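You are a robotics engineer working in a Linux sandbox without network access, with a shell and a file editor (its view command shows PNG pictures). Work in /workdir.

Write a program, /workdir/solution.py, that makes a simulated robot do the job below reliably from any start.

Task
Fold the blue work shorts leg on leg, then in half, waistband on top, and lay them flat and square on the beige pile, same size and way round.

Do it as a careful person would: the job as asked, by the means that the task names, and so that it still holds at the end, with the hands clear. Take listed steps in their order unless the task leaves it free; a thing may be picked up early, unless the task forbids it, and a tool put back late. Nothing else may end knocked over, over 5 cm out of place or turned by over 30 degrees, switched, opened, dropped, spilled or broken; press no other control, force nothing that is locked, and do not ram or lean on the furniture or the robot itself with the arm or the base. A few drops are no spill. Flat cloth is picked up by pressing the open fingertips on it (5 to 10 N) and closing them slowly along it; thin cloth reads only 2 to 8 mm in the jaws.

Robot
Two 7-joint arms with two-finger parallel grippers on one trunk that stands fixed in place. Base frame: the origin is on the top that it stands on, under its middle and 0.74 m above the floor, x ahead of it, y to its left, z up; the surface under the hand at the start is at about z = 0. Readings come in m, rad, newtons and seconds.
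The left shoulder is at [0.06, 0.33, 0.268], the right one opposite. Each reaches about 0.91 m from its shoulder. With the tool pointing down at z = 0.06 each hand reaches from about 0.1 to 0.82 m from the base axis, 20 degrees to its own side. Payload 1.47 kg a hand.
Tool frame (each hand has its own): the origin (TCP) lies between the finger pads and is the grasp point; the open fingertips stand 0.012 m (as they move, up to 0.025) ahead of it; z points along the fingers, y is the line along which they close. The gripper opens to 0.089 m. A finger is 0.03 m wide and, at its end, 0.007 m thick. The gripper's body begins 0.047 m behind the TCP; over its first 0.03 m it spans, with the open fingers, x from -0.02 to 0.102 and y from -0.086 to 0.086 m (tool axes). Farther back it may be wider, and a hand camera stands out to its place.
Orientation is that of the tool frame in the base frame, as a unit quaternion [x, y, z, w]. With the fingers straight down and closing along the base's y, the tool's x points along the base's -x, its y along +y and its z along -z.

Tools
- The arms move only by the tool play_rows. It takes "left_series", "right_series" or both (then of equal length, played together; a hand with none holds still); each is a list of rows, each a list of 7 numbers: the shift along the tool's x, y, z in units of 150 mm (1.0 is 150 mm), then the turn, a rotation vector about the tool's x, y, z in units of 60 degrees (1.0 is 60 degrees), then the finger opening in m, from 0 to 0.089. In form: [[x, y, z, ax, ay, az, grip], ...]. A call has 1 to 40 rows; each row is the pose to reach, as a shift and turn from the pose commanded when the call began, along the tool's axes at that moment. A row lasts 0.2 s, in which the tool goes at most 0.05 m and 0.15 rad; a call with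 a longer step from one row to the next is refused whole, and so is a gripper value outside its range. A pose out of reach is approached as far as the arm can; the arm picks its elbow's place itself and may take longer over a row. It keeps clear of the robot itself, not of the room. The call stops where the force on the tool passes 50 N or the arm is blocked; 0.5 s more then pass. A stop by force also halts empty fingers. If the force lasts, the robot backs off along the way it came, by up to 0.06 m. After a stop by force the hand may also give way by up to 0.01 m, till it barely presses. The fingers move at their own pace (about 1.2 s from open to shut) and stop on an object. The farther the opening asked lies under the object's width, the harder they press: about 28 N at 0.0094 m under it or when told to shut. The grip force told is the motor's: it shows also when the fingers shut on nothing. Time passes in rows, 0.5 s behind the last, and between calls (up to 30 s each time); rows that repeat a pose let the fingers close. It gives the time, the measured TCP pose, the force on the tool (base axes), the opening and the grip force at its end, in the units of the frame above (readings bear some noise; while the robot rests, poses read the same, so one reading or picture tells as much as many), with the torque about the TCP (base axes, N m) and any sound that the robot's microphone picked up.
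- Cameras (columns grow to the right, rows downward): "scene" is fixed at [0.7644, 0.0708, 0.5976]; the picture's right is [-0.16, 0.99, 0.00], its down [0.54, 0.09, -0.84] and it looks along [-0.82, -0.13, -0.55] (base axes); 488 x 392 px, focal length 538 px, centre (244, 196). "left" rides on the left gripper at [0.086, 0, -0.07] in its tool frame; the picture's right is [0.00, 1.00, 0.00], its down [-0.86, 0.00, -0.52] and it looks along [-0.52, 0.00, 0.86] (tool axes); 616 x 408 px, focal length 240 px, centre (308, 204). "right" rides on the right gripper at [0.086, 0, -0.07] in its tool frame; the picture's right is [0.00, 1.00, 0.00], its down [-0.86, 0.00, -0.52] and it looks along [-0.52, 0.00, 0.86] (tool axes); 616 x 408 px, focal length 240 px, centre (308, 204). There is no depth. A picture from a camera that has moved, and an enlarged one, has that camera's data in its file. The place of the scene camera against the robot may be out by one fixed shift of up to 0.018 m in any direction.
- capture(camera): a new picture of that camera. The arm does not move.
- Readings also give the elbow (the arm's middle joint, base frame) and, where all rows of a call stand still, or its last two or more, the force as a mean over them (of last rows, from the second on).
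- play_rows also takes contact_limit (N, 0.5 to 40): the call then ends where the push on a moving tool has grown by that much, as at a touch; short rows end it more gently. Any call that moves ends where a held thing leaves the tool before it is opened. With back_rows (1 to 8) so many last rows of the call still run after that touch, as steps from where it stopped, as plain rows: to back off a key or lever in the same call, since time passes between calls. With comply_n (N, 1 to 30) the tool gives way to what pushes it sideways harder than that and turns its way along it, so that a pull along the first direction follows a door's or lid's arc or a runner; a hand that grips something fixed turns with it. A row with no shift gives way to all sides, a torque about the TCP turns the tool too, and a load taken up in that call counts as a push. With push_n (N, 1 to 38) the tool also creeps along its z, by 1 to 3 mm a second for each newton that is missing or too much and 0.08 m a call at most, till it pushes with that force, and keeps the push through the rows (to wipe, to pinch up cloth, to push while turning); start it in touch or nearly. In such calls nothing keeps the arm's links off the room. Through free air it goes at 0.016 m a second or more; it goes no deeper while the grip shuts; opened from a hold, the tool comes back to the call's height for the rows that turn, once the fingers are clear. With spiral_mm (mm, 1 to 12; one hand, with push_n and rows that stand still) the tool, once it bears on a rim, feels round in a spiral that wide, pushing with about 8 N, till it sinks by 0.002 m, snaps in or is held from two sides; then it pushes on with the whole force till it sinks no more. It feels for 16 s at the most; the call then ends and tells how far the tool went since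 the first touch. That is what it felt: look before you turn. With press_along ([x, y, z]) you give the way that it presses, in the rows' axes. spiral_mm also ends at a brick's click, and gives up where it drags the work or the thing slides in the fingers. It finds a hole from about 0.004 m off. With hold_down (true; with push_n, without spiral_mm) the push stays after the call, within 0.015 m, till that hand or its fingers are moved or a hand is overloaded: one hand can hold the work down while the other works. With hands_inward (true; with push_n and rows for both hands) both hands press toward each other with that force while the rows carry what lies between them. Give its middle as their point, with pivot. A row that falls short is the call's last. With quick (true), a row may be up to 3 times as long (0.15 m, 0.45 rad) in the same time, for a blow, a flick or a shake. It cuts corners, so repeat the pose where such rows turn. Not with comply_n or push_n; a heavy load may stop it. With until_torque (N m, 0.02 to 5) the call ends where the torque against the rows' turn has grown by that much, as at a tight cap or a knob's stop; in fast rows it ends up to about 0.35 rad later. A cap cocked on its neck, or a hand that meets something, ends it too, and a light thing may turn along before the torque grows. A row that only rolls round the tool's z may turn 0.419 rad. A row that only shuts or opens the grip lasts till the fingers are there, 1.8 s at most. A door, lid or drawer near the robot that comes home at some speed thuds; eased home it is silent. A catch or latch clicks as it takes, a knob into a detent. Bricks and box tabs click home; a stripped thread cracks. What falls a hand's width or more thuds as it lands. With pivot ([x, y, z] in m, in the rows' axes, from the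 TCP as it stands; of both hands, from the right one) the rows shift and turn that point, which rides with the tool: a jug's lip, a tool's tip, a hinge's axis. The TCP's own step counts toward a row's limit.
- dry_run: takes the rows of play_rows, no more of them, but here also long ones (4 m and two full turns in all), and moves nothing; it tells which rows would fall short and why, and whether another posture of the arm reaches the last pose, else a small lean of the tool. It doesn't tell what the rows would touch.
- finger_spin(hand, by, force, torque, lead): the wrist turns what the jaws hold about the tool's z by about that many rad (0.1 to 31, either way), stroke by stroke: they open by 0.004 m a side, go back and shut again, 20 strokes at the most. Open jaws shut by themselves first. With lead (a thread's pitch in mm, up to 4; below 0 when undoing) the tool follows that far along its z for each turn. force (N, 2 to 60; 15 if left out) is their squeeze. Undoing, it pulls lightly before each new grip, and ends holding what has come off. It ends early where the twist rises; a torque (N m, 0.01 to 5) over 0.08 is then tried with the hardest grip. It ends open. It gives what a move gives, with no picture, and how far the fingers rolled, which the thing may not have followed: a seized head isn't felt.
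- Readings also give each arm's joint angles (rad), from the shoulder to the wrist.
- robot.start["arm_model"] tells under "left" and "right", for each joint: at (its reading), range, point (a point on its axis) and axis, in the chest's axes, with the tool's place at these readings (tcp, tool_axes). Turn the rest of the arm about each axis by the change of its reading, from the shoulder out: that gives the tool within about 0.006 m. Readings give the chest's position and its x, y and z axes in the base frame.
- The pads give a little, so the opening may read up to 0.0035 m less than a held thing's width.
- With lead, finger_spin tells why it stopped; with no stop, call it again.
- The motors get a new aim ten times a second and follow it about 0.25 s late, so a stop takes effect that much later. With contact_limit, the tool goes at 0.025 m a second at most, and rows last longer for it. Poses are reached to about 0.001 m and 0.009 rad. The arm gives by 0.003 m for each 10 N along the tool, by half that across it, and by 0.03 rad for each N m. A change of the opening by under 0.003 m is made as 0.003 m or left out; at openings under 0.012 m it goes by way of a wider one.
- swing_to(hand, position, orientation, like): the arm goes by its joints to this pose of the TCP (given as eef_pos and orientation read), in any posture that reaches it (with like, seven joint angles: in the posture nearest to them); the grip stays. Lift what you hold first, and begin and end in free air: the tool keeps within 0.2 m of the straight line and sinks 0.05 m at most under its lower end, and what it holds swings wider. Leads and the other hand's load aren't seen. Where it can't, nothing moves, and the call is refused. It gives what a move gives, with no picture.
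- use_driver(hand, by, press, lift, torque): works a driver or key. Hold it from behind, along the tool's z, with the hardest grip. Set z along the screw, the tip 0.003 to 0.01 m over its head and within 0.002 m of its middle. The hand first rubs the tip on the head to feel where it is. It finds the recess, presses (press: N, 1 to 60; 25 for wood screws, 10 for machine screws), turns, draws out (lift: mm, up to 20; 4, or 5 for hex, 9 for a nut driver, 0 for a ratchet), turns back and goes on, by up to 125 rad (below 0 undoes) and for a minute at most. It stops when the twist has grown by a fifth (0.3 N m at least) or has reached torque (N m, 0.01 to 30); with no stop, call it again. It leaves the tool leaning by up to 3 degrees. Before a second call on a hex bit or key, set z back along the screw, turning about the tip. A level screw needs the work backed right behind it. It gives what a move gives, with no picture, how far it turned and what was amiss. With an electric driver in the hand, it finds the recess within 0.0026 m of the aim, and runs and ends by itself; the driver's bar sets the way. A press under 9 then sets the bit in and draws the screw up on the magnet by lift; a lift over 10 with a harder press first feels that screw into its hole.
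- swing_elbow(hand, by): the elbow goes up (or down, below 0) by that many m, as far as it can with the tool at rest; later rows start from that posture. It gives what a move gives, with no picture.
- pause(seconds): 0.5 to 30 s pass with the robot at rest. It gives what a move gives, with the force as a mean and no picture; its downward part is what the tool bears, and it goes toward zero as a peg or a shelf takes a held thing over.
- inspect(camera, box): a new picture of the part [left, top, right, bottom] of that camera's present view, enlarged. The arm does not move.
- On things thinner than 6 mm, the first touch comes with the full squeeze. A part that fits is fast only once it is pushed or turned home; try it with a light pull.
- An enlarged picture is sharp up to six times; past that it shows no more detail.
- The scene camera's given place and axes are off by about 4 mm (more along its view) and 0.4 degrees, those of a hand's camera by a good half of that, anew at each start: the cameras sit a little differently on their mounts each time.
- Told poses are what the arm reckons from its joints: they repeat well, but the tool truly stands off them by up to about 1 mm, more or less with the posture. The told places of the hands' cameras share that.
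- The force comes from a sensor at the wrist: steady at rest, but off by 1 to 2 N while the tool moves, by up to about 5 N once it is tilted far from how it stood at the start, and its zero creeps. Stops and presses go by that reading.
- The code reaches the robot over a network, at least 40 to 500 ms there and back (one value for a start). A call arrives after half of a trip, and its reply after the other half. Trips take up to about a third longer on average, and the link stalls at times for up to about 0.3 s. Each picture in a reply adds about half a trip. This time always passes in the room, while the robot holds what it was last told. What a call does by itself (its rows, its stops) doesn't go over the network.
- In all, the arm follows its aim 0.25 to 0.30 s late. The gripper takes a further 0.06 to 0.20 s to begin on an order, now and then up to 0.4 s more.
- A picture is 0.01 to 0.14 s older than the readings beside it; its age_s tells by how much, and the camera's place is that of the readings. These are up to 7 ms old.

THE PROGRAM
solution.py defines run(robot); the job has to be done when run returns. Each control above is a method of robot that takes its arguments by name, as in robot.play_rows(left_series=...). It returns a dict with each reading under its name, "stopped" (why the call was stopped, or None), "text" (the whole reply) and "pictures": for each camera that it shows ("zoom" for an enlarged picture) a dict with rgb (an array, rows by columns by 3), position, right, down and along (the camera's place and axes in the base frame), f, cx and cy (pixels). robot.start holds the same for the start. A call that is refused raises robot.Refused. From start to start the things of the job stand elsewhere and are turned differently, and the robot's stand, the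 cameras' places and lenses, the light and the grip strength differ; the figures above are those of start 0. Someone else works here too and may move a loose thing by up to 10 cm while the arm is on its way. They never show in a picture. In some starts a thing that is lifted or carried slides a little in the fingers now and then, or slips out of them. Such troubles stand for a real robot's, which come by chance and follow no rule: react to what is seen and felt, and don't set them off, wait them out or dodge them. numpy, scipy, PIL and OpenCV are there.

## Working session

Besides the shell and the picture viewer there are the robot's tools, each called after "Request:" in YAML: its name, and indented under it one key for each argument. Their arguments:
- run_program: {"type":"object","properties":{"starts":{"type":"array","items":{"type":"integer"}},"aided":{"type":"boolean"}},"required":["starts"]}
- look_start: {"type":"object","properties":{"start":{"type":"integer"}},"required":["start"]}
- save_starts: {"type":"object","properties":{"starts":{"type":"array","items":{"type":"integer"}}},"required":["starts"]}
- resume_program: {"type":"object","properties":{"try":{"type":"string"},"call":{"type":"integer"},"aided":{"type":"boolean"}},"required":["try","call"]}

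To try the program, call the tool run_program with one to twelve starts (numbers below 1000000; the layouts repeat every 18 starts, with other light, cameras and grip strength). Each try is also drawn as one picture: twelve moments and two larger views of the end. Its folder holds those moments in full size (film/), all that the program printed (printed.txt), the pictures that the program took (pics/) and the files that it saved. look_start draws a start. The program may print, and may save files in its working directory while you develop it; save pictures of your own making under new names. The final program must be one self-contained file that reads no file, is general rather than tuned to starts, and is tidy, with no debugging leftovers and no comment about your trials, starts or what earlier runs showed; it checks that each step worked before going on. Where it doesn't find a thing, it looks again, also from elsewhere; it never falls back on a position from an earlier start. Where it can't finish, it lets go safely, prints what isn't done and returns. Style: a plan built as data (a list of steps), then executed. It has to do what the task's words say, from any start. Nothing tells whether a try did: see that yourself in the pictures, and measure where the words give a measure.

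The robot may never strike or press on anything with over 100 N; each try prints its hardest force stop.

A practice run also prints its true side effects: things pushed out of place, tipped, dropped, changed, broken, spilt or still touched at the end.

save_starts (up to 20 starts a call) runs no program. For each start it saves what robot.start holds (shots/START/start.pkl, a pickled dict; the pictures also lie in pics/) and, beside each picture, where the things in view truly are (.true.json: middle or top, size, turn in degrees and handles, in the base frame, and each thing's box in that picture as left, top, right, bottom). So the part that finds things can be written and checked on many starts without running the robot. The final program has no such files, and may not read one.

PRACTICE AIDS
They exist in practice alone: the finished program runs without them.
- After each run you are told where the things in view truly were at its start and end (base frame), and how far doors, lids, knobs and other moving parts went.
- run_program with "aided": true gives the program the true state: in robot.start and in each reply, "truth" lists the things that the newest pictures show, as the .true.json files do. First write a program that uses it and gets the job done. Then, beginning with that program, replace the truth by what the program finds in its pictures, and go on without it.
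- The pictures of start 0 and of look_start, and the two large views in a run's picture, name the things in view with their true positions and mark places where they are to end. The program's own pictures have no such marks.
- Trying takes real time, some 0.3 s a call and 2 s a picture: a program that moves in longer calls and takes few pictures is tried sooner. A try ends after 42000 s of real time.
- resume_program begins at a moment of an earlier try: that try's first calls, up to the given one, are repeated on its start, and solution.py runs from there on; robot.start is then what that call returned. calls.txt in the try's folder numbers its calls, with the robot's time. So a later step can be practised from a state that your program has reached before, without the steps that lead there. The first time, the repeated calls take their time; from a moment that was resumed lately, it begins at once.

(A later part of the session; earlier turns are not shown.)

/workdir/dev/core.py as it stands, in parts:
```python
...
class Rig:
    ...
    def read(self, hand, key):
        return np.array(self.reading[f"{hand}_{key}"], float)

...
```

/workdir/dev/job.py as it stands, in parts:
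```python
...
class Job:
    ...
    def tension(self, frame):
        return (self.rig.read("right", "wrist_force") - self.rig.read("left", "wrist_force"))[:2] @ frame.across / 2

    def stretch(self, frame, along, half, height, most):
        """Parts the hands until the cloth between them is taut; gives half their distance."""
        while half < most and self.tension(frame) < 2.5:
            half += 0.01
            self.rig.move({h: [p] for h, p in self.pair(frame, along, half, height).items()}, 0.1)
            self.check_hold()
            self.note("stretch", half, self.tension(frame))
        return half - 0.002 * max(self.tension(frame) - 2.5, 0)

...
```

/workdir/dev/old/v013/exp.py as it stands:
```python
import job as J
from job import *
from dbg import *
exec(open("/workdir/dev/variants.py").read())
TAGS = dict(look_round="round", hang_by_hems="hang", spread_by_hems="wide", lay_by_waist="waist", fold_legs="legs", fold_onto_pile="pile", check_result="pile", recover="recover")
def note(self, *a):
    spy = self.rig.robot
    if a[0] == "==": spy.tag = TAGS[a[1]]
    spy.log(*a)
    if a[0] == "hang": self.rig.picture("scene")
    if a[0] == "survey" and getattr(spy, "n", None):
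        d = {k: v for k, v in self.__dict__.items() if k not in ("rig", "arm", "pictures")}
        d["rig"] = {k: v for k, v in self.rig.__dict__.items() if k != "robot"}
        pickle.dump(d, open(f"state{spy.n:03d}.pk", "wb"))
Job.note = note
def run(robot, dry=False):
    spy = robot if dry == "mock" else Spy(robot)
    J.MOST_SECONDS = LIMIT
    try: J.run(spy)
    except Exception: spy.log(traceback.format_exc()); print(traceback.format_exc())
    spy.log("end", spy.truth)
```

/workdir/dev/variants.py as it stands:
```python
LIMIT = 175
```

```bash
cd /workdir; H=left T=waist S=3 N=2 python3 dev/mockrun.py 3 2>&1 | grep "^waist" | cut -c1-200; sed -n '/^\[81 /,/^\[93 /p' runs/013_start147/log.txt | cut -c1-300 | grep -v "joints allow"
```

```text
waist      t127.8 | l y 0.26 pole0.08 e0.000 v0.43 sw-0.70 -0.2 -0.8  0.5  2.2  0.3  1.5  0.2 | r y 0.46 pole0.24 e0.000 v0.29 sw 0.00  0.2 -0.6  0.0  1.5 -0.1  1.9  0.2
waist 101.8 tcp[0.38 0.09 0.3 ] el[-0.07  0.2   0.5 ] wr[0.26 0.1  0.53] y 0.00 sw-0.84 q[-0.6 -0.8  0.9  2.2  0.6  1.3 -0.3] e0.000
waist 102.4 tcp[ 0.44 -0.02  0.18] el[0.06 0.18 0.52] wr[0.36 0.01 0.42] y 0.00 sw-0.46 q[-1.3 -0.5  1.9  2.   0.5  1.  -0.7] e0.000
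waist 103.8 tcp[ 0.48 -0.09  0.08] el[0.13 0.11 0.45] wr[ 0.41 -0.06  0.32] y 0.00 sw-0.55 q[-1.7 -0.8  2.3  1.6  0.7  1.  -1.2] e0.000
waist 105.2 tcp[ 0.48 -0.09  0.03] el[0.14 0.09 0.43] wr[ 0.41 -0.06  0.28] y 0.00 sw-0.56 q[-1.8 -0.9  2.4  1.6  0.7  0.9 -1.2] e0.000
waist 105.8 tcp[ 0.48 -0.09  0.03] el[0.14 0.09 0.43] wr[ 0.41 -0.06  0.28] y 0.00 sw-0.56 q[-1.8 -0.9  2.4  1.6  0.7  0.9 -1.2] e0.000
waist 106.4 tcp[ 0.48 -0.09  0.03] el[0.14 0.09 0.43] wr[ 0.41 -0.06  0.28] y 0.00 sw-0.56 q[-1.8 -0.9  2.4  1.6  0.7  0.9 -1.2] e0.000
waist 107.8 tcp[ 0.48 -0.09  0.05] el[0.14 0.1  0.44] wr[ 0.41 -0.06  0.29] y 0.00 sw-0.55 q[-1.7 -0.8  2.4  1.6  0.7  1.  -1.2] e0.000
waist 108.4 tcp[ 0.47 -0.1   0.17] el[0.12 0.13 0.48] wr[ 0.41 -0.06  0.42] y 0.00 sw-0.53 q[-1.7 -0.7  2.2  1.6  0.5  1.2 -1.1] e0.000
waist 109.0 tcp[ 0.45 -0.1   0.31] el[0.12 0.16 0.5 ] wr[ 0.39 -0.06  0.56] y 0.01 sw-0.52 q[-1.7 -0.6  2.2  1.3  0.4  1.5 -1. ] e0.000
waist 109.6 tcp[ 0.42 -0.11  0.45] el[0.1  0.2  0.53] wr[ 0.33 -0.02  0.67] y 0.22 sw-0.43 q[-1.5 -0.4  2.1  1.2  0.4  1.6 -0.9] e0.000
waist 110.2 tcp[ 0.4  -0.12  0.54] el[0.09 0.23 0.55] wr[0.29 0.01 0.73] y 0.26 sw-0.34 q[-1.4 -0.2  2.1  1.1  0.3  1.5 -0.8] e0.000
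waist 112.4 tcp[ 0.45 -0.11  0.54] el[0.09 0.23 0.55] wr[0.32 0.02 0.72] y 0.26 sw-0.34 q[-1.4 -0.3  2.   1.1  0.3  1.4 -0.9] e0.000
waist 113.0 tcp[ 0.57 -0.11  0.53] el[0.12 0.2  0.53] wr[0.39 0.02 0.66] y 0.22 sw-0.46 q[-1.7 -0.4  2.1  1.2  0.5  1.  -1.1] e0.000
waist 113.6 tcp[ 0.65 -0.11  0.52] el[0.16 0.18 0.5 ] wr[0.45 0.01 0.62] y 0.12 sw-0.54 q[-1.9 -0.5  2.2  1.1  0.7  0.8 -1.2] e0.000
waist 115.0 tcp[ 0.64 -0.11  0.44] el[0.16 0.17 0.5 ] wr[0.46 0.   0.59] y 0.09 sw-0.55 q[-1.9 -0.6  2.2  1.1  0.6  1.  -1.2] e0.000
waist 115.6 tcp[ 0.6  -0.11  0.34] el[0.17 0.15 0.48] wr[ 0.46 -0.02  0.54] y-0.02 sw-0.56 q[-1.9 -0.7  2.2  1.2  0.6  1.2 -1.2] e0.000
waist 116.2 tcp[ 0.51 -0.11  0.26] el[0.11 0.16 0.51] wr[ 0.4  -0.04  0.48] y 0.00 sw-0.46 q[-1.6 -0.5  2.2  1.6  0.5  1.  -1.1] e0.000
waist 116.8 tcp[ 0.43 -0.11  0.18] el[0.08 0.17 0.52] wr[ 0.34 -0.05  0.42] y 0.00 sw-0.40 q[-1.4 -0.5  2.2  1.8  0.5  0.9 -1. ] e0.000
waist 117.4 tcp[ 0.34 -0.11  0.11] el[0.05 0.16 0.51] wr[ 0.28 -0.06  0.35] y 0.00 sw-0.39 q[-1.3 -0.5  2.2  2.   0.5  0.9 -0.9] e0.000
waist 118.0 tcp[ 0.24 -0.11  0.05] el[0.02 0.17 0.52] wr[ 0.19 -0.05  0.3 ] y 0.00 sw-0.35 q[-1.1 -0.5  2.3  2.2  0.5  0.7 -0.8] e0.000
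waist 119.4 tcp[ 0.2  -0.11  0.04] el[0.01 0.17 0.51] wr[ 0.15 -0.05  0.28] y 0.00 sw-0.34 q[-1.  -0.5  2.3  2.2  0.6  0.7 -0.7] e0.000
waist 123.6 tcp[ 0.16 -0.11  0.07] el[-0.04  0.19  0.51] wr[ 0.11 -0.05  0.32] y 0.00 sw-0.50 q[-0.6 -0.5  1.9  2.3  0.7  0.8 -0.7] e0.000
waist 124.8 tcp[ 0.2  -0.09  0.16] el[-0.04  0.23  0.53] wr[ 0.14 -0.04  0.4 ] y 0.00 sw-0.50 q[-0.4 -0.5  1.6  2.2  0.5  1.  -0.6] e0.000
waist 124.8 tcp[ 0.29 -0.02  0.23] el[-0.06  0.24  0.52] wr[0.2  0.01 0.47] y 0.00 sw-0.64 q[-0.3 -0.6  1.2  2.2  0.4  1.2 -0.3] e0.000
waist 124.8 tcp[0.33 0.07 0.31] el[-0.09  0.25  0.51] wr[0.22 0.08 0.54] y 0.11 sw-0.72 q[-0.2 -0.7  0.8  2.2  0.4  1.3 -0. ] e0.000
waist 124.8 tcp[0.33 0.16 0.38] el[-0.12  0.28  0.5 ] wr[0.21 0.18 0.61] y 0.24 sw-0.70 q[-0.2 -0.8  0.5  2.2  0.3  1.5  0.2] e0.000
[81 t164.0]   . play_rows 5 l p[ 0.464 -0.094  0.029] F[-1.5, -0.3, 6.2] w0.0043 q[-1.66 -0.86  2.31  1.7   0.77  0.94 -1.14] r p[ 0.487 -0.413  0.028] F[-0.2, -0.3, 6.0] w0.0096 q[-0.07  0.26 -0.12  2.39  0.06  0.49  1.26] 
[81 t164.0] pinch {'left': (array([ 0.464, -0.094,  0.029]), array([-1.5, -0.3,  6.2]), np.float64(4.3)), 'right': (array([ 0.487, -0.413,  0.028]), array([-0.2, -0.3,  6. ]), np.float64(9.6))}
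[81 t164.0] place 0.539174722362425 [ 0.22  -0.285] 0.0
[82 t169.0]   . play_rows 13 l p[ 0.422 -0.138  0.537] F[-0.2, 0.0, -1.4] w0.004 q[-1.39 -0.33  1.97  1.09  0.42  1.43 -0.85] r p[ 0.421 -0.434  0.536] F[0.1, 0.2, -1.5] w0.0089 q[-0.1  -0.09 -0.16  1.2  -0.02  2.03  1.29] 
[83 t169.9]   . play_rows 1 l p[ 0.419 -0.127  0.54 ] F[-0.1, -0.5, -0.9] w0.004 q[-1.37 -0.31  1.96  1.09  0.39  1.45 -0.84] r p[ 0.42  -0.443  0.54 ] F[0.1, 0.7, -1.2] w0.0089 q[-0.11 -0.08 -0.17  1.18 -0.01  2.03  1.28] 
[83 t169.9] stretch 0.15822438172762596 0.6
[84 t171.6]   . play_rows 1 l p[ 0.42  -0.117  0.539] F[-0.5, -1.1, -1.4] w0.004 q[-1.35 -0.29  1.94  1.11  0.37  1.46 -0.85] r p[ 0.42  -0.453  0.54 ] F[0.0, 1.1, -1.2] w0.0089 q[-0.12 -0.07 -0.19  1.17 -0.01  2.04  1.24] 
[84 t171.6] stretch 0.16822438172762597 1.1
[85 t172.6]   . play_rows 1 l p[ 0.417 -0.11   0.54 ] F[-0.5, -7.7, -1.3] w0.004 q[-1.36 -0.29  1.94  1.1   0.37  1.5  -0.86] r p[ 0.421 -0.46   0.54 ] F[0.1, 7.6, -1.0] w0.0079 q[-0.13 -0.06 -0.2   1.16 -0.01  2.04  1.22] 
[85 t172.6] stretch 0.17822438172762597 7.65
[85 t172.6] hang
[86 t172.6] pic s086_scene_waist {'own_corners': [[0.347, -0.506, 0.06], [0.372, -0.066, 0.06], [0.432, -0.095, 0.522], [0.421, -0.472, 0.512]], 'neck': [0.436, -0.29, 0.525], 'lies_open': 0.13, 'top_z': 0.531}
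[87 t175.1]   . play_rows 7 l p[ 0.642 -0.113  0.52 ] F[-0.6, -2.5, -1.4] w0.004 q[-1.88 -0.58  2.1   1.05  0.73  0.93 -1.22] r p[ 0.639 -0.457  0.519] F[0.5, 2.8, -1.4] w0.0076 q[-0.09  0.2  -0.16  1.1   0.03  1.4   1.34] 
[88 t179.8]   . play_rows 20 l p[ 0.222 -0.117  0.035] F[0.7, -0.7, 0.5] w0.004 q[-1.02 -0.55  2.24  2.19  0.67  0.7  -0.81] r p[ 0.221 -0.453  0.036] F[1.3, 0.4, 0.9] w0.0076 q[-0.35 -0.37 -0.37  3.01 -0.21  0.68  1.05] 
[89 t181.5]   . play_rows 1 l p[ 0.222 -0.118  0.036] F[-0.3, -0.4, 0.2] w0.0502 q[-1.02 -0.55  2.24  2.19  0.67  0.7  -0.81] r p[ 0.222 -0.452  0.036] F[-0.4, -0.1, 0.5] w0.0495 q[-0.35 -0.37 -0.37  3.01 -0.21  0.68  1.05] 
[90 t182.6]   . play_rows 2 l p[ 0.182 -0.117  0.035] F[0.4, -0.3, -0.4] w0.0502 q[-0.91 -0.52  2.22  2.24  0.66  0.68 -0.72] r p[ 0.182 -0.452  0.036] F[0.2, 0.4, 0.0] w0.0495 q[-0.5  -0.52 -0.39  3.11 -0.33  0.74  1.01] 
[91 t184.7]   . play_rows 3 l p[ 0.183 -0.118  0.14 ] F[0.2, 0.0, -0.3] w0.0502 q[-0.64 -0.26  1.91  2.19  0.32  0.88 -0.49] r p[ 0.182 -0.453  0.139] F[-0.2, -0.1, 0.3] w0.0495 q[-0.47 -0.91 -0.31  2.95 -0.24  1.28  1.02] 
[92 t187.3]   . swing_to  l p[0.335 0.17  0.384] F[0.1, -0.2, -0.2] w0.0502 q[-0.07 -0.78  0.42  2.23  0.24  1.43  0.26] 
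[93 t189.8]   . swing_to  r p[ 0.327 -0.285  0.589] F[0.3, 0.6, -0.3] w0.0495 q[ 0.2  -0.54  0.01  1.5  -0.05  1.9   0.18] 
```

```bash
cd /workdir; python3 - <<'E'
p='dev/job.py'; s=open(p).read()
s=s.replace("            half += 0.01\n","            half += 0.01 if self.tension(frame) < 0.9 else 0.005\n")
open(p,'w').write(s)
E
echo "LIMIT = 230" > dev/variants.py; mkdir -p dev/old/v016; cp dev/{core,see,job}.py dev/old/v016/; N=2 python3 dev/mockrun.py 16 2>&1 | grep -i "done\|trouble\|Trace"; cat solution.py
```

```text
Done: the shorts lie folded on the pile.
import sys; sys.path.insert(0, "/workdir/dev")
from exp import run
```

Request:
run_program:
  starts: [162,164,169,165,166,178]
  aided: true

```text
start 162: the program ran to its end; ended at 197 s after 98 calls; force stops 0; side effects: none; picture: runs/016_start162/film.png
truly, at the start (base frame, m): blue work shorts middle [0.244, -0.018, 0.027], its own corners (two of the hem, then the upper outer ends) [[0.284, -0.059, 0.002], [0.29, 0.065, 0.001], [0.288, 0.008, 0.013], [0.333, -0.027, 0.001]], the middle of its top edge [0.282, 0.12, 0.034], 24% lying open; folded beige work shorts middle [0.309, -0.406, 0.024], turned -91.0 degrees; folded beige work shorts middle [0.301, -0.406, 0.008], turned -94.0 degrees; leaflet middle [0.761, 0.125, 0.133], turned 90.0 degrees
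truly, at the end (base frame, m): blue work shorts middle [0.285, -0.379, 0.044], its own corners (two of the hem, then the upper outer ends) [[0.317, -0.536, 0.034], [0.308, -0.564, 0.044], [0.444, -0.437, 0.04], [0.417, -0.421, 0.064]], the middle of its top edge [0.443, -0.251, 0.051], 30% lying open; folded beige work shorts middle [0.312, -0.417, 0.024], turned -83.0 degrees; folded beige work shorts middle [0.301, -0.407, 0.008], turned -94.0 degrees
0 s: find the pile and the shorts
11 s: unfold the shorts in the air
63 s: spread them with the waistband flat
87 s: lay them flat by the waistband
123 s: fold leg on leg
167 s: fold them in half and lay them on the pile
190 s: check that they lie square on the pile
Done: the shorts lie folded on the pile.

start 164: the program ran to its end; ended at 206 s after 95 calls; force stops 0; side effects: none; picture: runs/016_start164/film.png
truly, at the start (base frame, m): blue work shorts middle [0.183, -0.095, 0.027], its own corners (two of the hem, then the upper outer ends) [[0.177, -0.037, 0.002], [0.096, -0.132, 0.001], [0.133, -0.088, 0.013], [0.119, -0.033, 0.001]], the middle of its top edge [0.069, -0.18, 0.033], 24% lying open; folded beige work shorts middle [0.482, 0.339, 0.024], turned 63.0 degrees; folded beige work shorts middle [0.484, 0.324, 0.008], turned 61.0 degrees
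truly, at the end (base frame, m): blue work shorts middle [0.502, 0.307, 0.043], its own corners (two of the hem, then the upper outer ends) [[0.516, 0.461, 0.035], [0.519, 0.511, 0.034], [0.395, 0.414, 0.053], [0.393, 0.39, 0.061]], the middle of its top edge [0.31, 0.247, 0.052], 31% lying open; folded beige work shorts middle [0.482, 0.339, 0.024], turned 63.0 degrees; folded beige work shorts middle [0.484, 0.324, 0.008], turned 61.0 degrees
0 s: find the pile and the shorts
10 s: unfold the shorts in the air
61 s: spread them with the waistband flat
87 s: lay them flat by the waistband
122 s: fold leg on leg
174 s: fold them in half and lay them on the pile
200 s: check that they lie square on the pile
Done: the shorts lie folded on the pile.

start 169: the program ran to its end; ended at 24 s after 18 calls; force stops 0; side effects: none; picture: runs/016_start169/film.png
truly, at the start (base frame, m): blue work shorts middle [0.257, -0.231, 0.027], its own corners (two of the hem, then the upper outer ends) [[0.221, -0.186, 0.001], [0.205, -0.31, 0.001], [0.212, -0.252, 0.013], [0.17, -0.214, 0.001]], the middle of its top edge [0.208, -0.365, 0.033], 24% lying open; folded beige work shorts middle [0.32, 0.16, 0.024], turned 105.0 degrees; folded beige work shorts middle [0.328, 0.153, 0.008], turned 102.0 degrees
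truly, at the end (base frame, m): blue work shorts middle [0.257, -0.231, 0.027], its own corners (two of the hem, then the upper outer ends) [[0.221, -0.186, 0.001], [0.205, -0.31, 0.001], [0.212, -0.252, 0.013], [0.17, -0.214, 0.001]], the middle of its top edge [0.208, -0.365, 0.033], 24% lying open; folded beige work shorts middle [0.32, 0.16, 0.024], turned 105.0 degrees; folded beige work shorts middle [0.328, 0.153, 0.008], turned 102.0 degrees
e is now the measured one
3 s: find the pile and the shorts
trouble: stopped (left hand): the arm was blocked (forearm on something outside); the commanded pose is now the measured one
5 s: find the pile and the shorts
trouble: stopped (left hand): the arm was blocked (forearm on something outside); the commanded pose is now the measured one
6 s: find the pile and the shorts
trouble: stopped (left hand): the arm was blocked (forearm on something outside); the commanded pose is now the measured one
7 s: find the pile and the shorts
trouble: stopped (left hand): the arm was blocked (forearm on something outside); the commanded pose is now the measured one
8 s: find the pile and the shorts
trouble: stopped (left hand): the arm was blocked (forearm on something outside); the commanded pose is now the measured one
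10 s: find the pile and the shorts
trouble: stopped (left hand): the arm was blocked (forearm on something outside); the commanded pose is now the measured one
11 s: find the pile and the shorts
trouble: stopped (left hand): the arm was blocked (forearm on something outside); the commanded pose is now the measured one
12 s: find the pile and the shorts
trouble: stopped (left hand): the arm was blocked (forearm on something outside); the commanded pose is now the measured one
13 s: find the pile and the shorts
trouble: stopped (left hand): the arm was blocked (forearm on something outside); the commanded pose is now the measured one
14 s: find the pile and the shorts
trouble: stopped (left hand): the arm was blocked (forearm on something outside); the commanded pose is now the measured one
16 s: find the pile and the shorts
trouble: stopped (left hand): the arm was blocked (forearm on something outside); the commanded pose is now the measured one
17 s: find the pile and the shorts
trouble: stopped (left hand): the arm was blocked (forearm on something outside); the commanded pose is now the measured one
18 s: find the pile and the shorts
trouble: stopped (left hand): the arm was blocked (forearm on something outside); the commanded pose is now the measured one
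19 s: find the pile and the shorts
trouble: stopped (left hand): the arm was blocked (forearm on something outside); the commanded pose is now the measured one
Not done: find the pile and the shorts; unfold the shorts in the air; spread them with the waistband flat; lay them flat by the waistband; fold leg on leg; fold them in half and lay them on the pile; check that they lie square on the pile

start 165: the program ran to its end; ended at 241 s after 109 calls; force stops 0; side effects: none; picture: runs/016_start165/film.png
truly, at the start (base frame, m): blue work shorts middle [0.342, -0.21, 0.027], its own corners (two of the hem, then the upper outer ends) [[0.296, -0.174, 0.002], [0.308, -0.298, 0.001], [0.302, -0.24, 0.013], [0.253, -0.213, 0.001]], the middle of its top edge [0.323, -0.351, 0.034], 24% lying open; folded beige work shorts middle [0.342, 0.203, 0.024], turned 98.0 degrees; folded beige work shorts middle [0.348, 0.2, 0.008], turned 96.0 degrees
truly, at the end (base frame, m): blue work shorts middle [0.376, 0.183, 0.042], its own corners (two of the hem, then the upper outer ends) [[0.313, 0.331, 0.033], [0.273, 0.346, 0.041], [0.226, 0.202, 0.051], [0.255, 0.177, 0.067]], the middle of its top edge [0.262, 0.014, 0.047], 31% lying open; folded beige work shorts middle [0.342, 0.203, 0.024], turned 98.0 degrees; folded beige work shorts middle [0.349, 0.2, 0.008], turned 96.0 degrees
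0 s: find the pile and the shorts
16 s: unfold the shorts in the air
80 s: spread them with the waistband flat
109 s: lay them flat by the waistband
152 s: fold leg on leg
201 s: fold them in half and lay them on the pile
232 s: check that they lie square on the pile
Done: the shorts lie folded on the pile.

start 166: the program ran to its end; ended at 211 s after 104 calls; force stops 0; side effects: none; picture: runs/016_start166/film.png
truly, at the start (base frame, m): blue work shorts middle [0.351, -0.213, 0.027], its own corners (two of the hem, then the upper outer ends) [[0.311, -0.172, 0.002], [0.306, -0.296, 0.001], [0.307, -0.239, 0.013], [0.262, -0.204, 0.001]], the middle of its top edge [0.314, -0.351, 0.034], 24% lying open; folded beige work shorts middle [0.349, 0.238, 0.024], turned 78.0 degrees; folded beige work shorts middle [0.351, 0.228, 0.008], turned 75.0 degrees
truly, at the end (base frame, m): blue work shorts middle [0.374, 0.215, 0.042], its own corners (two of the hem, then the upper outer ends) [[0.34, 0.373, 0.033], [0.341, 0.418, 0.027], [0.24, 0.282, 0.048], [0.261, 0.273, 0.067]], the middle of its top edge [0.213, 0.11, 0.059], 31% lying open; folded beige work shorts middle [0.349, 0.238, 0.024], turned 78.0 degrees; folded beige work shorts middle [0.351, 0.228, 0.008], turned 75.0 degrees
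0 s: find the pile and the shorts
16 s: unfold the shorts in the air
68 s: spread them with the waistband flat
97 s: lay them flat by the waistband
136 s: fold leg on leg
179 s: fold them in half and lay them on the pile
206 s: check that they lie square on the pile
Done: the shorts lie folded on the pile.

start 178: the program ran to its end; ended at 200 s after 97 calls; force stops 0; side effects: none; picture: runs/016_start178/film.png
truly, at the start (base frame, m): blue work shorts middle [0.286, -0.116, 0.027], its own corners (two of the hem, then the upper outer ends) [[0.238, -0.085, 0.002], [0.261, -0.207, 0.001], [0.249, -0.15, 0.013], [0.198, -0.127, 0.001]], the middle of its top edge [0.281, -0.258, 0.033], 24% lying open
truly, at the end (base frame, m): blue work shorts middle [0.404, 0.338, 0.042], its own corners (two of the hem, then the upper outer ends) [[0.391, 0.485, 0.034], [0.352, 0.519, 0.044], [0.259, 0.392, 0.047], [0.281, 0.396, 0.065]], the middle of its top edge [0.236, 0.237, 0.058], 31% lying open; folded beige work shorts middle [0.375, 0.363, 0.024], turned 80.0 degrees; folded beige work shorts middle [0.379, 0.354, 0.008], turned 78.0 degrees
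0 s: find the pile and the shorts
14 s: unfold the shorts in the air
60 s: spread them with the waistband flat
85 s: lay them flat by the waistband
122 s: fold leg on leg
170 s: fold them in half and lay them on the pile
194 s: check that they lie square on the pile
Done: the shorts lie folded on the pile.
```

```bash
cd /workdir; FREE=1 YR="(-0.7,0.55)" COLS=5 python3 dev/tops.py 016 "t_wide,t_waist,t_legs,t_pile,t_recover" 0.0032; for s in 162 164 165 166 178; do echo == $s; grep -v "\]   \.\|\] pic\|tip1\|survey\|stretch\|\] end" runs/016_start$s/log.txt | cut -c1-220; done; head -12 runs/016_start169/log.txt | cut -c1-300
```

```text
== 162
[0 t0.0] == look_round
[4 t7.9] round [ 0.293 -0.161] [0.69  1.088] [ 0.456 -0.251] 3.095093861523738 1.0 [0.363 0.062] [ 0. -1.] 0.6249999999999972 set()
[5 t11.3] == hang_by_hems
[10 t22.2] pinch {'left': (array([ 0.337, -0.129,  0.031]), array([0.9, 0.8, 6.9]), np.float64(3.4))}
[17 t33.5] tip2 [0.416 0.008 0.3  ]
[19 t41.3] took 3.0
[19 t41.3] span 0.5396643215925989
[27 t54.4] tip2 [0.284 0.003 0.19 ]
[29 t63.0] took 2.7
[29 t63.0] span 0.6577498232610937
[29 t63.0] == spread_by_hems
[29 t63.0] place 0.5768018219957127 [0.235 0.12 ] 0.0
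[44 t87.0] hips 0.007556984202759442 (array([0.574, 0.103]), np.float64(3.138811835296556))
[44 t87.0] == lay_by_waist
[44 t87.0] hips 0.007556984202759442 (array([0.574, 0.103]), np.float64(3.138811835296556))
[44 t87.0] corner [-0.008  0.147]
[44 t87.0] corner [-0.012 -0.16 ]
[47 t96.5] pinch {'left': (array([0.564, 0.242, 0.028]), array([-1.9,  0.6,  7.3]), np.float64(9.9)), 'right': (array([ 0.565, -0.047,  0.028]), array([-1.7,  1. ,  6.8]), np.float64(4.6))}
[47 t96.5] place 0.46974646728831165 [0.565 0.105] 3.316125578789226
[53 t106.6] hang
[63 t122.8] hips 0.0042627558418273075 (array([0.596, 0.113]), np.float64(-2.9669975784486677))
[63 t122.8] covered 0.9516129032258065 [-0.253  0.265]
[63 t122.8] == fold_legs
[63 t122.8] corner [ 0.001 -0.187]
[63 t122.8] corner [0.006 0.187]
[66 t131.7] pinch {'left': (array([0.552, 0.276, 0.028]), array([-0.9, -0.8,  6.8]), np.float64(4.8999999999999995))}
[73 t142.4] hem [ 0.229 -0.248] [0.465 0.281] [0.267 0.239]
[77 t151.5] pinch {'left': (array([0.333, 0.299, 0.027]), array([-0.2, -0.8,  7.3]), np.float64(3.0))}
[85 t166.8] strip 0.003479491549619963 (array([-0.014,  0.004]), np.float64(-0.07661782273702356))
[85 t166.8] == fold_onto_pile
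[85 t166.8] edges 0.0002744790388156241 0.26385388735411786 [0.262 0.256] 0.2561238691905444
[88 t176.9] pinch {'left': (array([0.356, 0.064, 0.03 ]), array([-1.2, -0.5, 10.2]), np.float64(10.6)), 'right': (array([ 0.377, -0.135,  0.032]), array([-1.9, -0.5,  9.8]), np.float64(9.9))}
[89 t180.2] hang 0.860596543024458
[91 t184.1] there 1.6048890344590312
[93 t190.2] == check_result
[98 t196.3] fit 0.005151752357424101 0.07231875 0.00433125
[98 t196.3] result [ 0.004  0.013 -0.01   0.004]
== 164
[0 t0.0] == look_round
[4 t7.7] round [0.268 0.119] [0.69  1.088] [0.293 0.262] -0.4787947798054759 1.0 [ 0.351 -0.009] [0.707 0.707] 0.7375000000000155 set()
[5 t10.4] == hang_by_hems
[9 t20.0] pinch {'right': (array([0.215, 0.035, 0.034]), array([ 0. , -0.6,  8.8]), np.float64(8.4))}
[16 t30.3] tip2 [0.377 0.057 0.335]
[18 t38.4] took 3.3
[18 t38.4] span 0.5023739841990228
[26 t52.4] tip2 [0.326 0.006 0.175]
[28 t60.9] took 2.4
[28 t60.9] span 0.6655669538070531
[28 t60.9] == spread_by_hems
[28 t60.9] place -0.3172784638013128 [0.145 0.18 ] 0.0
[43 t87.0] hips 0.0021087517991481668 (array([0.482, 0.183]), np.float64(-3.1288678514013917))
[43 t87.0] == lay_by_waist
[43 t87.0] hips 0.0021087517991481668 (array([0.482, 0.183]), np.float64(-3.1288678514013917))
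[43 t87.0] corner [0.002 0.174]
[43 t87.0] corner [ 0.004 -0.176]
[46 t97.4] pinch {'left': (array([0.457, 0.35 , 0.06 ]), array([-4. , -0.1,  6.4]), np.float64(9.700000000000001)), 'right': (array([0.459, 0.016, 0.028]), array([-1.5,  0.5,  6.6]), np.float64(9.2))}
[46 t97.4] place 0.2197189360025875 [0.25 0.03] -0.6981317007977318
[50 t106.3] hang
[60 t122.4] hips 0.0033913237437871112 (array([0.222, 0.053]), np.float64(-0.7079137350084714))
[60 t122.4] covered 1.0 [-0.252  0.263]
[60 t122.4] == fold_legs
[60 t122.4] corner [ 0.006 -0.183]
[60 t122.4] corner [0.018 0.187]
[64 t132.4] pinch {'right': (array([ 0.132, -0.083,  0.028]), array([1.5, 1. , 6.9]), np.float64(8.8))}
[72 t146.2] hem [ 0.263 -0.246] [0.465 0.293] [0.267 0.259]
[75 t159.8] pinch {'right': (array([ 0.276, -0.288,  0.029]), array([0.3, 1.4, 7.5]), np.float64(4.0))}
[82 t174.1] strip 0.003169169629187031 (array([-0.004,  0.008]), np.float64(-0.06379690850393827))
[82 t174.1] == fold_onto_pile
[82 t174.1] edges 0.006998845750598082 0.27033709088742086 [0.254 0.268] 0.2683104744426706
[85 t184.5] pinch {'left': (array([0.578, 0.047, 0.03 ]), array([ 1.4, -1.4,  8.7]), np.float64(9.9)), 'right': (array([ 0.432, -0.099,  0.031]), array([0.3, 1.2, 8.6]), np.float64(9.9))}
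[86 t187.8] hang 0.17821187154553772
[88 t193.2] there 0.1356691394511166
[90 t199.5] == check_result
[95 t205.9] fit 0.005279793886074293 0.0733125 0.00171875
[95 t205.9] result [ 0.017  0.018 -0.005  0.012]
== 165
[0 t0.0] == look_round
[6 t12.8] round [ 0.259 -0.086] [0.698 1.103] [0.233 0.034] 0.13478638572009194 1.0 [ 0.34 -0.28] [-0.  1.] 0.3850000000000125 {'left'}
[7 t16.2] == hang_by_hems
[11 t26.1] pinch {'right': (array([ 0.249, -0.099,  0.033]), array([-0.1, -0.1,  7.6]), np.float64(10.1))}
[22 t44.1] tip2 [ 0.419 -0.205  0.315]
[24 t50.7] took 4.3
[24 t50.7] span 0.5227925783711931
[35 t70.9] tip2 [ 0.342 -0.209  0.19 ]
[37 t79.8] took 3.2
[37 t79.8] span 0.6501212886838885
[37 t79.8] == spread_by_hems
[37 t79.8] place 0.7000000000000002 [ 0.145 -0.285] 0.0
[52 t108.8] hips 0.0065188350948366695 (array([ 0.497, -0.252]), np.float64(-3.040812137453189))
[52 t108.8] == lay_by_waist
[52 t108.8] hips 0.0065188350948366695 (array([ 0.497, -0.252]), np.float64(-3.040812137453189))
[52 t108.8] corner [-0.005  0.162]
[52 t108.8] corner [-0.005 -0.159]
[56 t120.7] pinch {'left': (array([ 0.466, -0.101,  0.028]), array([-1.7, -0.8,  6.5]), np.float64(4.0)), 'right': (array([ 0.499, -0.405,  0.028]), array([-0.8, -0.2,  6.4]), np.float64(4.0))}
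[56 t120.7] place 0.6108187629431816 [ 0.22 -0.3 ] 0.0
[62 t132.5] hang
[72 t151.7] hips 0.0023060128224448436 (array([ 0.184, -0.299]), np.float64(-0.01057050506910695))
[72 t151.7] covered 1.0 [-0.259  0.263]
[72 t151.7] == fold_legs
[72 t151.7] corner [ 0.003 -0.179]
[72 t151.7] corner [0.017 0.189]
[75 t161.8] pinch {'right': (array([ 0.202, -0.46 ,  0.031]), array([0.3, 0.5, 7.2]), np.float64(7.9))}
[82 t174.6] hem [ 0.239 -0.246] [0.465 0.302] [0.267 0.262]
[86 t185.4] pinch {'right': (array([ 0.424, -0.528,  0.027]), array([0. , 0.8, 6.9]), np.float64(4.3))}
[94 t201.4] strip 0.0024424428441556147 (array([-0.004,  0.009]), np.float64(-0.041851307133128124))
[94 t201.4] == fold_onto_pile
[94 t201.4] edges 0.003843455254193683 0.26713298859432866 [0.26  0.264] 0.2641749770707442
[97 t212.9] pinch {'left': (array([ 0.454, -0.073,  0.029]), array([ 1.3, -1. ,  8.7]), np.float64(9.700000000000001)), 'right': (array([ 0.444, -0.279,  0.03 ]), array([ 1.1, -0.8, 10.1]), np.float64(10.4))}
[98 t216.4] hang 0.3783379952487931
[100 t221.3] there 0.3401404315703215
[104 t232.5] == check_result
[109 t239.7] fit 0.006890825810628032 0.07575625 0.0006312500000000001
[109 t239.7] result [ 0.016  0.016 -0.02   0.009]
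== 166
[0 t0.0] == look_round
[6 t13.3] round [0.255 0.019] [0.69  1.103] [0.186 0.121] -0.2228844969713819 1.0 [ 0.34 -0.22] [-0.  1.] 0.49000000000001337 {'left'}
[7 t15.8] == hang_by_hems
[11 t24.9] pinch {'right': (array([ 0.272, -0.086,  0.032]), array([-0.4,  0.5,  7.5]), np.float64(6.0))}
[21 t39.5] tip2 [ 0.408 -0.111  0.33 ]
[23 t47.8] took 3.6
[23 t47.8] span 0.5116018960089965
[32 t62.5] tip2 [ 0.318 -0.148  0.18 ]
[34 t68.2] took 8.0
[34 t68.2] span 0.6619778621676106
[34 t68.2] == spread_by_hems
[34 t68.2] place 0.6482685958399423 [ 0.145 -0.21 ] 0.0
[50 t97.2] hips 0.001054144437960428 (array([ 0.461, -0.215]), np.float64(3.1030935494420433))
[50 t97.2] == lay_by_waist
[50 t97.2] hips 0.001054144437960428 (array([ 0.461, -0.215]), np.float64(3.1030935494420433))
[50 t97.2] corner [0.003 0.183]
[50 t97.2] corner [ 0.007 -0.185]
[54 t112.1] pinch {'left': (array([ 0.446, -0.041,  0.029]), array([-0.3, -1.1,  7.7]), np.float64(6.0)), 'right': (array([ 0.429, -0.392,  0.029]), array([-0.9,  0.4,  7.1]), np.float64(9.2))}
[54 t112.1] place 0.5061827956989248 [ 0.28 -0.21] 0.0
[58 t119.8] hang
[68 t136.1] hips 0.0026422266030675136 (array([ 0.244, -0.205]), np.float64(-0.015736328734575977))
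[68 t136.1] covered 1.0 [-0.256  0.262]
[68 t136.1] == fold_legs
[68 t136.1] corner [ 0.002 -0.185]
[68 t136.1] corner [0.014 0.188]
[71 t143.8] pinch {'right': (array([ 0.261, -0.373,  0.03 ]), array([1.1, 2.4, 9.4]), np.float64(7.2))}
[78 t154.0] hem [ 0.248 -0.246] [0.465 0.294] [0.267 0.257]
[82 t163.8] pinch {'right': (array([ 0.49 , -0.433,  0.027]), array([-0.3,  1.5,  6.5]), np.float64(3.6))}
[90 t178.9] strip 0.0032503636626619484 (array([-0.003,  0.006]), np.float64(-0.053279883099235814))
[90 t178.9] == fold_onto_pile
[90 t178.9] edges 0.007315088317062563 0.27036940204577947 [0.257 0.265] 0.2650576099062236
[93 t190.4] pinch {'left': (array([0.517, 0.015, 0.029]), array([ 1.8, -0.5,  7.9]), np.float64(10.8)), 'right': (array([ 0.504, -0.19 ,  0.03 ]), array([ 0.5, -0.4,  9.2]), np.float64(9.2))}
[94 t193.7] hang 0.40249580232030746
[96 t198.2] there 0.3036510812133677
[99 t205.6] == check_result
[104 t211.0] fit 0.0050787985836955605 0.070175 0.0009750000000000001
[104 t211.0] result [ 0.019  0.01  -0.003  0.011]
== 178
[0 t0.0] == look_round
[6 t12.0] round [0.257 0.117] [0.698 1.095] [0.215 0.225] -0.16973915818519814 1.0 [ 0.345 -0.12 ] [-0.017  1.   ] 0.5800000000000142 set()
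[7 t14.4] == hang_by_hems
[11 t23.7] pinch {'right': (array([ 0.202, -0.017,  0.035]), array([ 1.6, -0.8,  6.9]), np.float64(6.5))}
[18 t33.8] tip2 [ 0.34  -0.054  0.355]
[20 t39.0] took 2.9
[20 t39.0] span 0.48380776140942594
[28 t51.9] tip2 [ 0.328 -0.129  0.175]
[30 t60.1] took 2.9
[30 t60.1] span 0.6641085829892578
[30 t60.1] == spread_by_hems
[30 t60.1] place 0.6005911729435164 [ 0.205 -0.135] 0.0
[45 t85.4] hips 0.0013373378527947784 (array([ 0.535, -0.174]), np.float64(3.03841217623129))
[45 t85.4] == lay_by_waist
[45 t85.4] hips 0.0013373378527947784 (array([ 0.535, -0.174]), np.float64(3.03841217623129))
[45 t85.4] corner [0.001 0.185]
[45 t85.4] corner [ 0.004 -0.177]
[48 t95.7] pinch {'left': (array([0.532, 0.001, 0.032]), array([-2.7, -0.3,  7.6]), np.float64(5.5)), 'right': (array([ 0.494, -0.339,  0.028]), array([-1.9,  1.3,  8.8]), np.float64(4.7))}
[48 t95.7] place 0.5317997331460333 [ 0.235 -0.195] 0.3490658503988659
[52 t103.2] hang
[62 t121.7] hips 0.0016990376706064049 (array([ 0.199, -0.213]), np.float64(0.31184840960761573))
[62 t121.7] covered 0.9968553459119497 [-0.263  0.261]
[62 t121.7] == fold_legs
[62 t121.7] corner [ 0.004 -0.176]
[62 t121.7] corner [0.008 0.177]
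[65 t135.2] pinch {'right': (array([ 0.267, -0.358,  0.029]), array([0. , 2.9, 6.9]), np.float64(6.1000000000000005))}
[72 t145.3] hem [ 0.197 -0.257] [0.465 0.284] [0.267 0.256]
[76 t155.1] pinch {'right': (array([ 0.462, -0.377,  0.027]), array([-1.5,  1.5,  8.1]), np.float64(3.6))}
[84 t170.3] strip 0.00330078185364507 (array([-0.014,  0.014]), np.float64(-0.07678013575379383))
[84 t170.3] == fold_onto_pile
[84 t170.3] edges 0.011541824812468321 0.26567538848431715 [0.261 0.263] 0.2631085068871649
[87 t179.5] pinch {'left': (array([0.384, 0.079, 0.03 ]), array([0.5, 0.9, 8.9]), np.float64(10.4)), 'right': (array([ 0.429, -0.111,  0.03 ]), array([0.4, 0.5, 8.9]), np.float64(10.4))}
[88 t182.9] hang 0.682791955029241
[90 t187.9] there 0.32900735830810635
[92 t194.1] == check_result
[97 t199.6] fit 0.005860569101983019 0.07453125000000001 0.000375
[97 t199.6] result [ 0.012  0.018 -0.008  0.001]
[0 t0.0] == look_round
[1 t2.6]   . swing_to  l p[ 0.342 -0.007  0.392] F[-0.2, 0.1, -0.1] w0.0888 q[ 0.65 -0.18  0.19  1.77  0.05  1.47 -1.73] stopped (left hand): the arm was blocked (forearm on something outside); the commanded pose is now the measured one
[1 t2.6]   .. the left forearm leant on something, up to 63 N | hardest press of base, trunk or arm so far: 48 N
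[1 t2.6] TROUBLE stopped (left hand): the arm was blocked (forearm on something outside); the commanded pose is now the measured one
[1 t2.6] == recover
[1 t2.6] == look_round
[2 t4.7]   . swing_to  l p[ 0.344 -0.008  0.391] F[-0.1, 0.2, 0.0] w0.0888 q[ 0.64 -0.18  0.2   1.78  0.05  1.46 -1.61] stopped (left hand): the arm was blocked (forearm on something outside); the commanded pose is now the measured one
[2 t4.7]   .. the left forearm leant on something, up to 42 N | hardest press of base, trunk or arm so far: 48 N
[2 t4.7] TROUBLE stopped (left hand): the arm was blocked (forearm on something outside); the commanded pose is now the measured one
[2 t4.7] == recover
[2 t4.7] == look_round
[3 t6.0]   . swing_to  l p[0.35  0.002 0.398] F[0.0, -0.4, -0.4] w0.0888 q[ 0.62 -0.19  0.19  1.78  0.06  1.47 -1.52] stopped (left hand): the arm was blocked (forearm on something outside); the commanded pose is now the measured one
```

View /tmp/m.png

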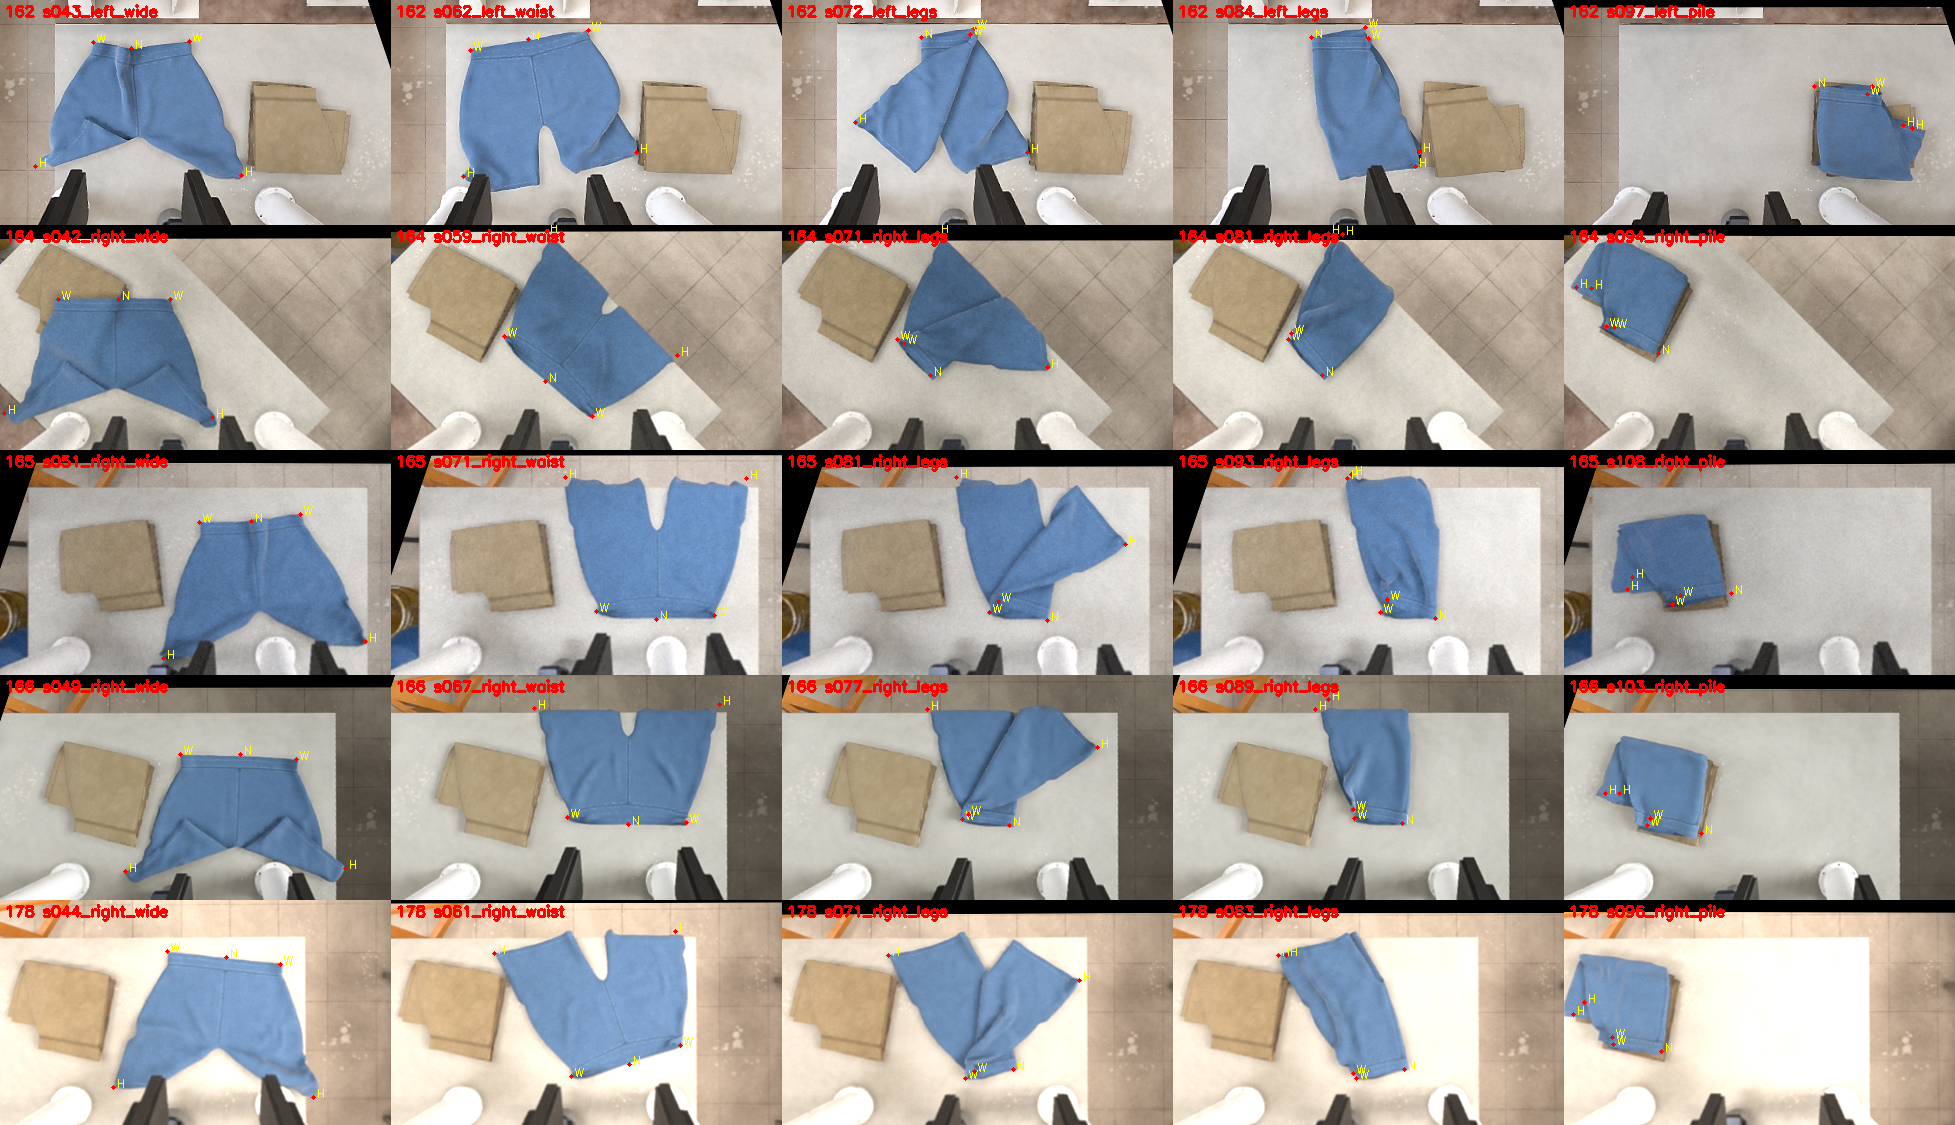

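```bash
cd /workdir; python3 dev/zoom.py 0.045 0.22 3 016_start162/s098 016_start164/s095 016_start165/s109 016_start166/s104 016_start178/s097 012_start127/s090 | cut -c1-250; ls runs/016_start169 runs/016_start169/film; sed -n 1,60p runs/016_start169/log.txt | grep swing_to | cut -c1-130
```

```text
/workdir/runs/016_start162/s098_right_pile.pkl corners [[0.145, 0.08], [0.022, 0.145], [-0.15, -0.149], [0.093, -0.188]] top 0.083 open 0.3 ['name', 'centre', 'corners', 'top_z', 'own_corners', 'lies_open', 'neck']
/workdir/runs/016_start164/s095_left_pile.pkl corners [[0.144, -0.143], [0.138, 0.117], [-0.045, 0.17], [-0.111, -0.16]] top 0.069 open 0.31 ['name', 'centre', 'corners', 'top_z', 'own_corners', 'lies_open', 'neck']
/workdir/runs/016_start165/s109_left_pile.pkl corners [[0.138, -0.155], [0.136, 0.122], [-0.051, 0.154], [-0.106, -0.176]] top 0.071 open 0.31 ['name', 'centre', 'corners', 'top_z', 'own_corners', 'lies_open', 'neck']
/workdir/runs/016_start166/s104_left_pile.pkl corners [[0.148, 0.111], [-0.045, 0.174], [-0.109, -0.158], [0.139, -0.141]] top 0.074 open 0.31 ['name', 'centre', 'corners', 'top_z', 'own_corners', 'lies_open', 'neck']
/workdir/runs/016_start178/s097_left_pile.pkl corners [[0.135, 0.13], [-0.05, 0.15], [-0.115, -0.16], [0.145, -0.143]] top 0.073 open 0.31 ['name', 'centre', 'corners', 'top_z', 'own_corners', 'lies_open', 'neck']
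/workdir/runs/012_start127/s090_left_pile.pkl corners [[0.122, 0.112], [-0.082, 0.14], [-0.112, -0.168], [0.132, -0.154]] top 0.073 open 0.3 ['name', 'centre', 'corners', 'top_z', 'own_corners', 'lies_open', 'neck']
runs/016_start169:
calls.txt
film
film.png
log.txt
pics
printed.txt
solution.py

runs/016_start169/film:
00_0s.png
01_0s.png
02_6s.png
03_6s.png
04_12s.png
05_12s.png
06_18s.png
07_18s.png
08_23s.png
09_23s.png
10_24s.png
11_24s.png
[1 t2.6]   . swing_to  l p[ 0.342 -0.007  0.392] F[-0.2, 0.1, -0.1] w0.0888 q[ 0.65 -0.18  0.19  1.77  0.05  1.47 -1.73] stopped (
[2 t4.7]   . swing_to  l p[ 0.344 -0.008  0.391] F[-0.1, 0.2, 0.0] w0.0888 q[ 0.64 -0.18  0.2   1.78  0.05  1.46 -1.61] stopped (l
[3 t6.0]   . swing_to  l p[0.35  0.002 0.398] F[0.0, -0.4, -0.4] w0.0888 q[ 0.62 -0.19  0.19  1.78  0.06  1.47 -1.52] stopped (lef
[4 t7.2]   . swing_to  l p[0.35  0.004 0.397] F[0.0, -0.1, -0.1] w0.0888 q[ 0.61 -0.19  0.19  1.78  0.06  1.48 -1.47] stopped (lef
[5 t8.5]   . swing_to  l p[0.35  0.006 0.396] F[-0.1, 0.2, -0.1] w0.0888 q[ 0.61 -0.19  0.19  1.78  0.06  1.48 -1.42] stopped (lef
[6 t9.7]   . swing_to  l p[0.35  0.008 0.394] F[-0.2, 0.2, 0.1] w0.0888 q[ 0.6  -0.19  0.19  1.78  0.06  1.48 -1.37] stopped (left
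[7 t10.9]   . swing_to  l p[0.35  0.008 0.393] F[0.2, -0.1, 0.0] w0.0888 q[ 0.6  -0.19  0.2   1.78  0.07  1.49 -1.33] stopped (lef
[8 t12.1]   . swing_to  l p[0.35  0.011 0.39 ] F[-0.1, 0.1, 0.2] w0.0888 q[ 0.59 -0.19  0.2   1.78  0.07  1.49 -1.28] stopped (lef
[9 t13.3]   . swing_to  l p[0.349 0.013 0.386] F[-0.1, 0.1, 0.1] w0.0888 q[ 0.58 -0.19  0.2   1.8   0.07  1.49 -1.23] stopped (lef
[10 t14.5]   . swing_to  l p[0.348 0.014 0.383] F[-0.1, -0.2, 0.0] w0.0888 q[ 0.58 -0.19  0.2   1.81  0.07  1.49 -1.19] stopped (l
[11 t15.7]   . swing_to  l p[0.348 0.015 0.38 ] F[0.2, 0.0, 0.2] w0.0888 q[ 0.58 -0.19  0.21  1.81  0.07  1.49 -1.15] stopped (lef
[12 t16.9]   . swing_to  l p[0.347 0.017 0.378] F[0.1, -0.2, 0.3] w0.0888 q[ 0.57 -0.19  0.21  1.82  0.08  1.49 -1.11] stopped (le
```

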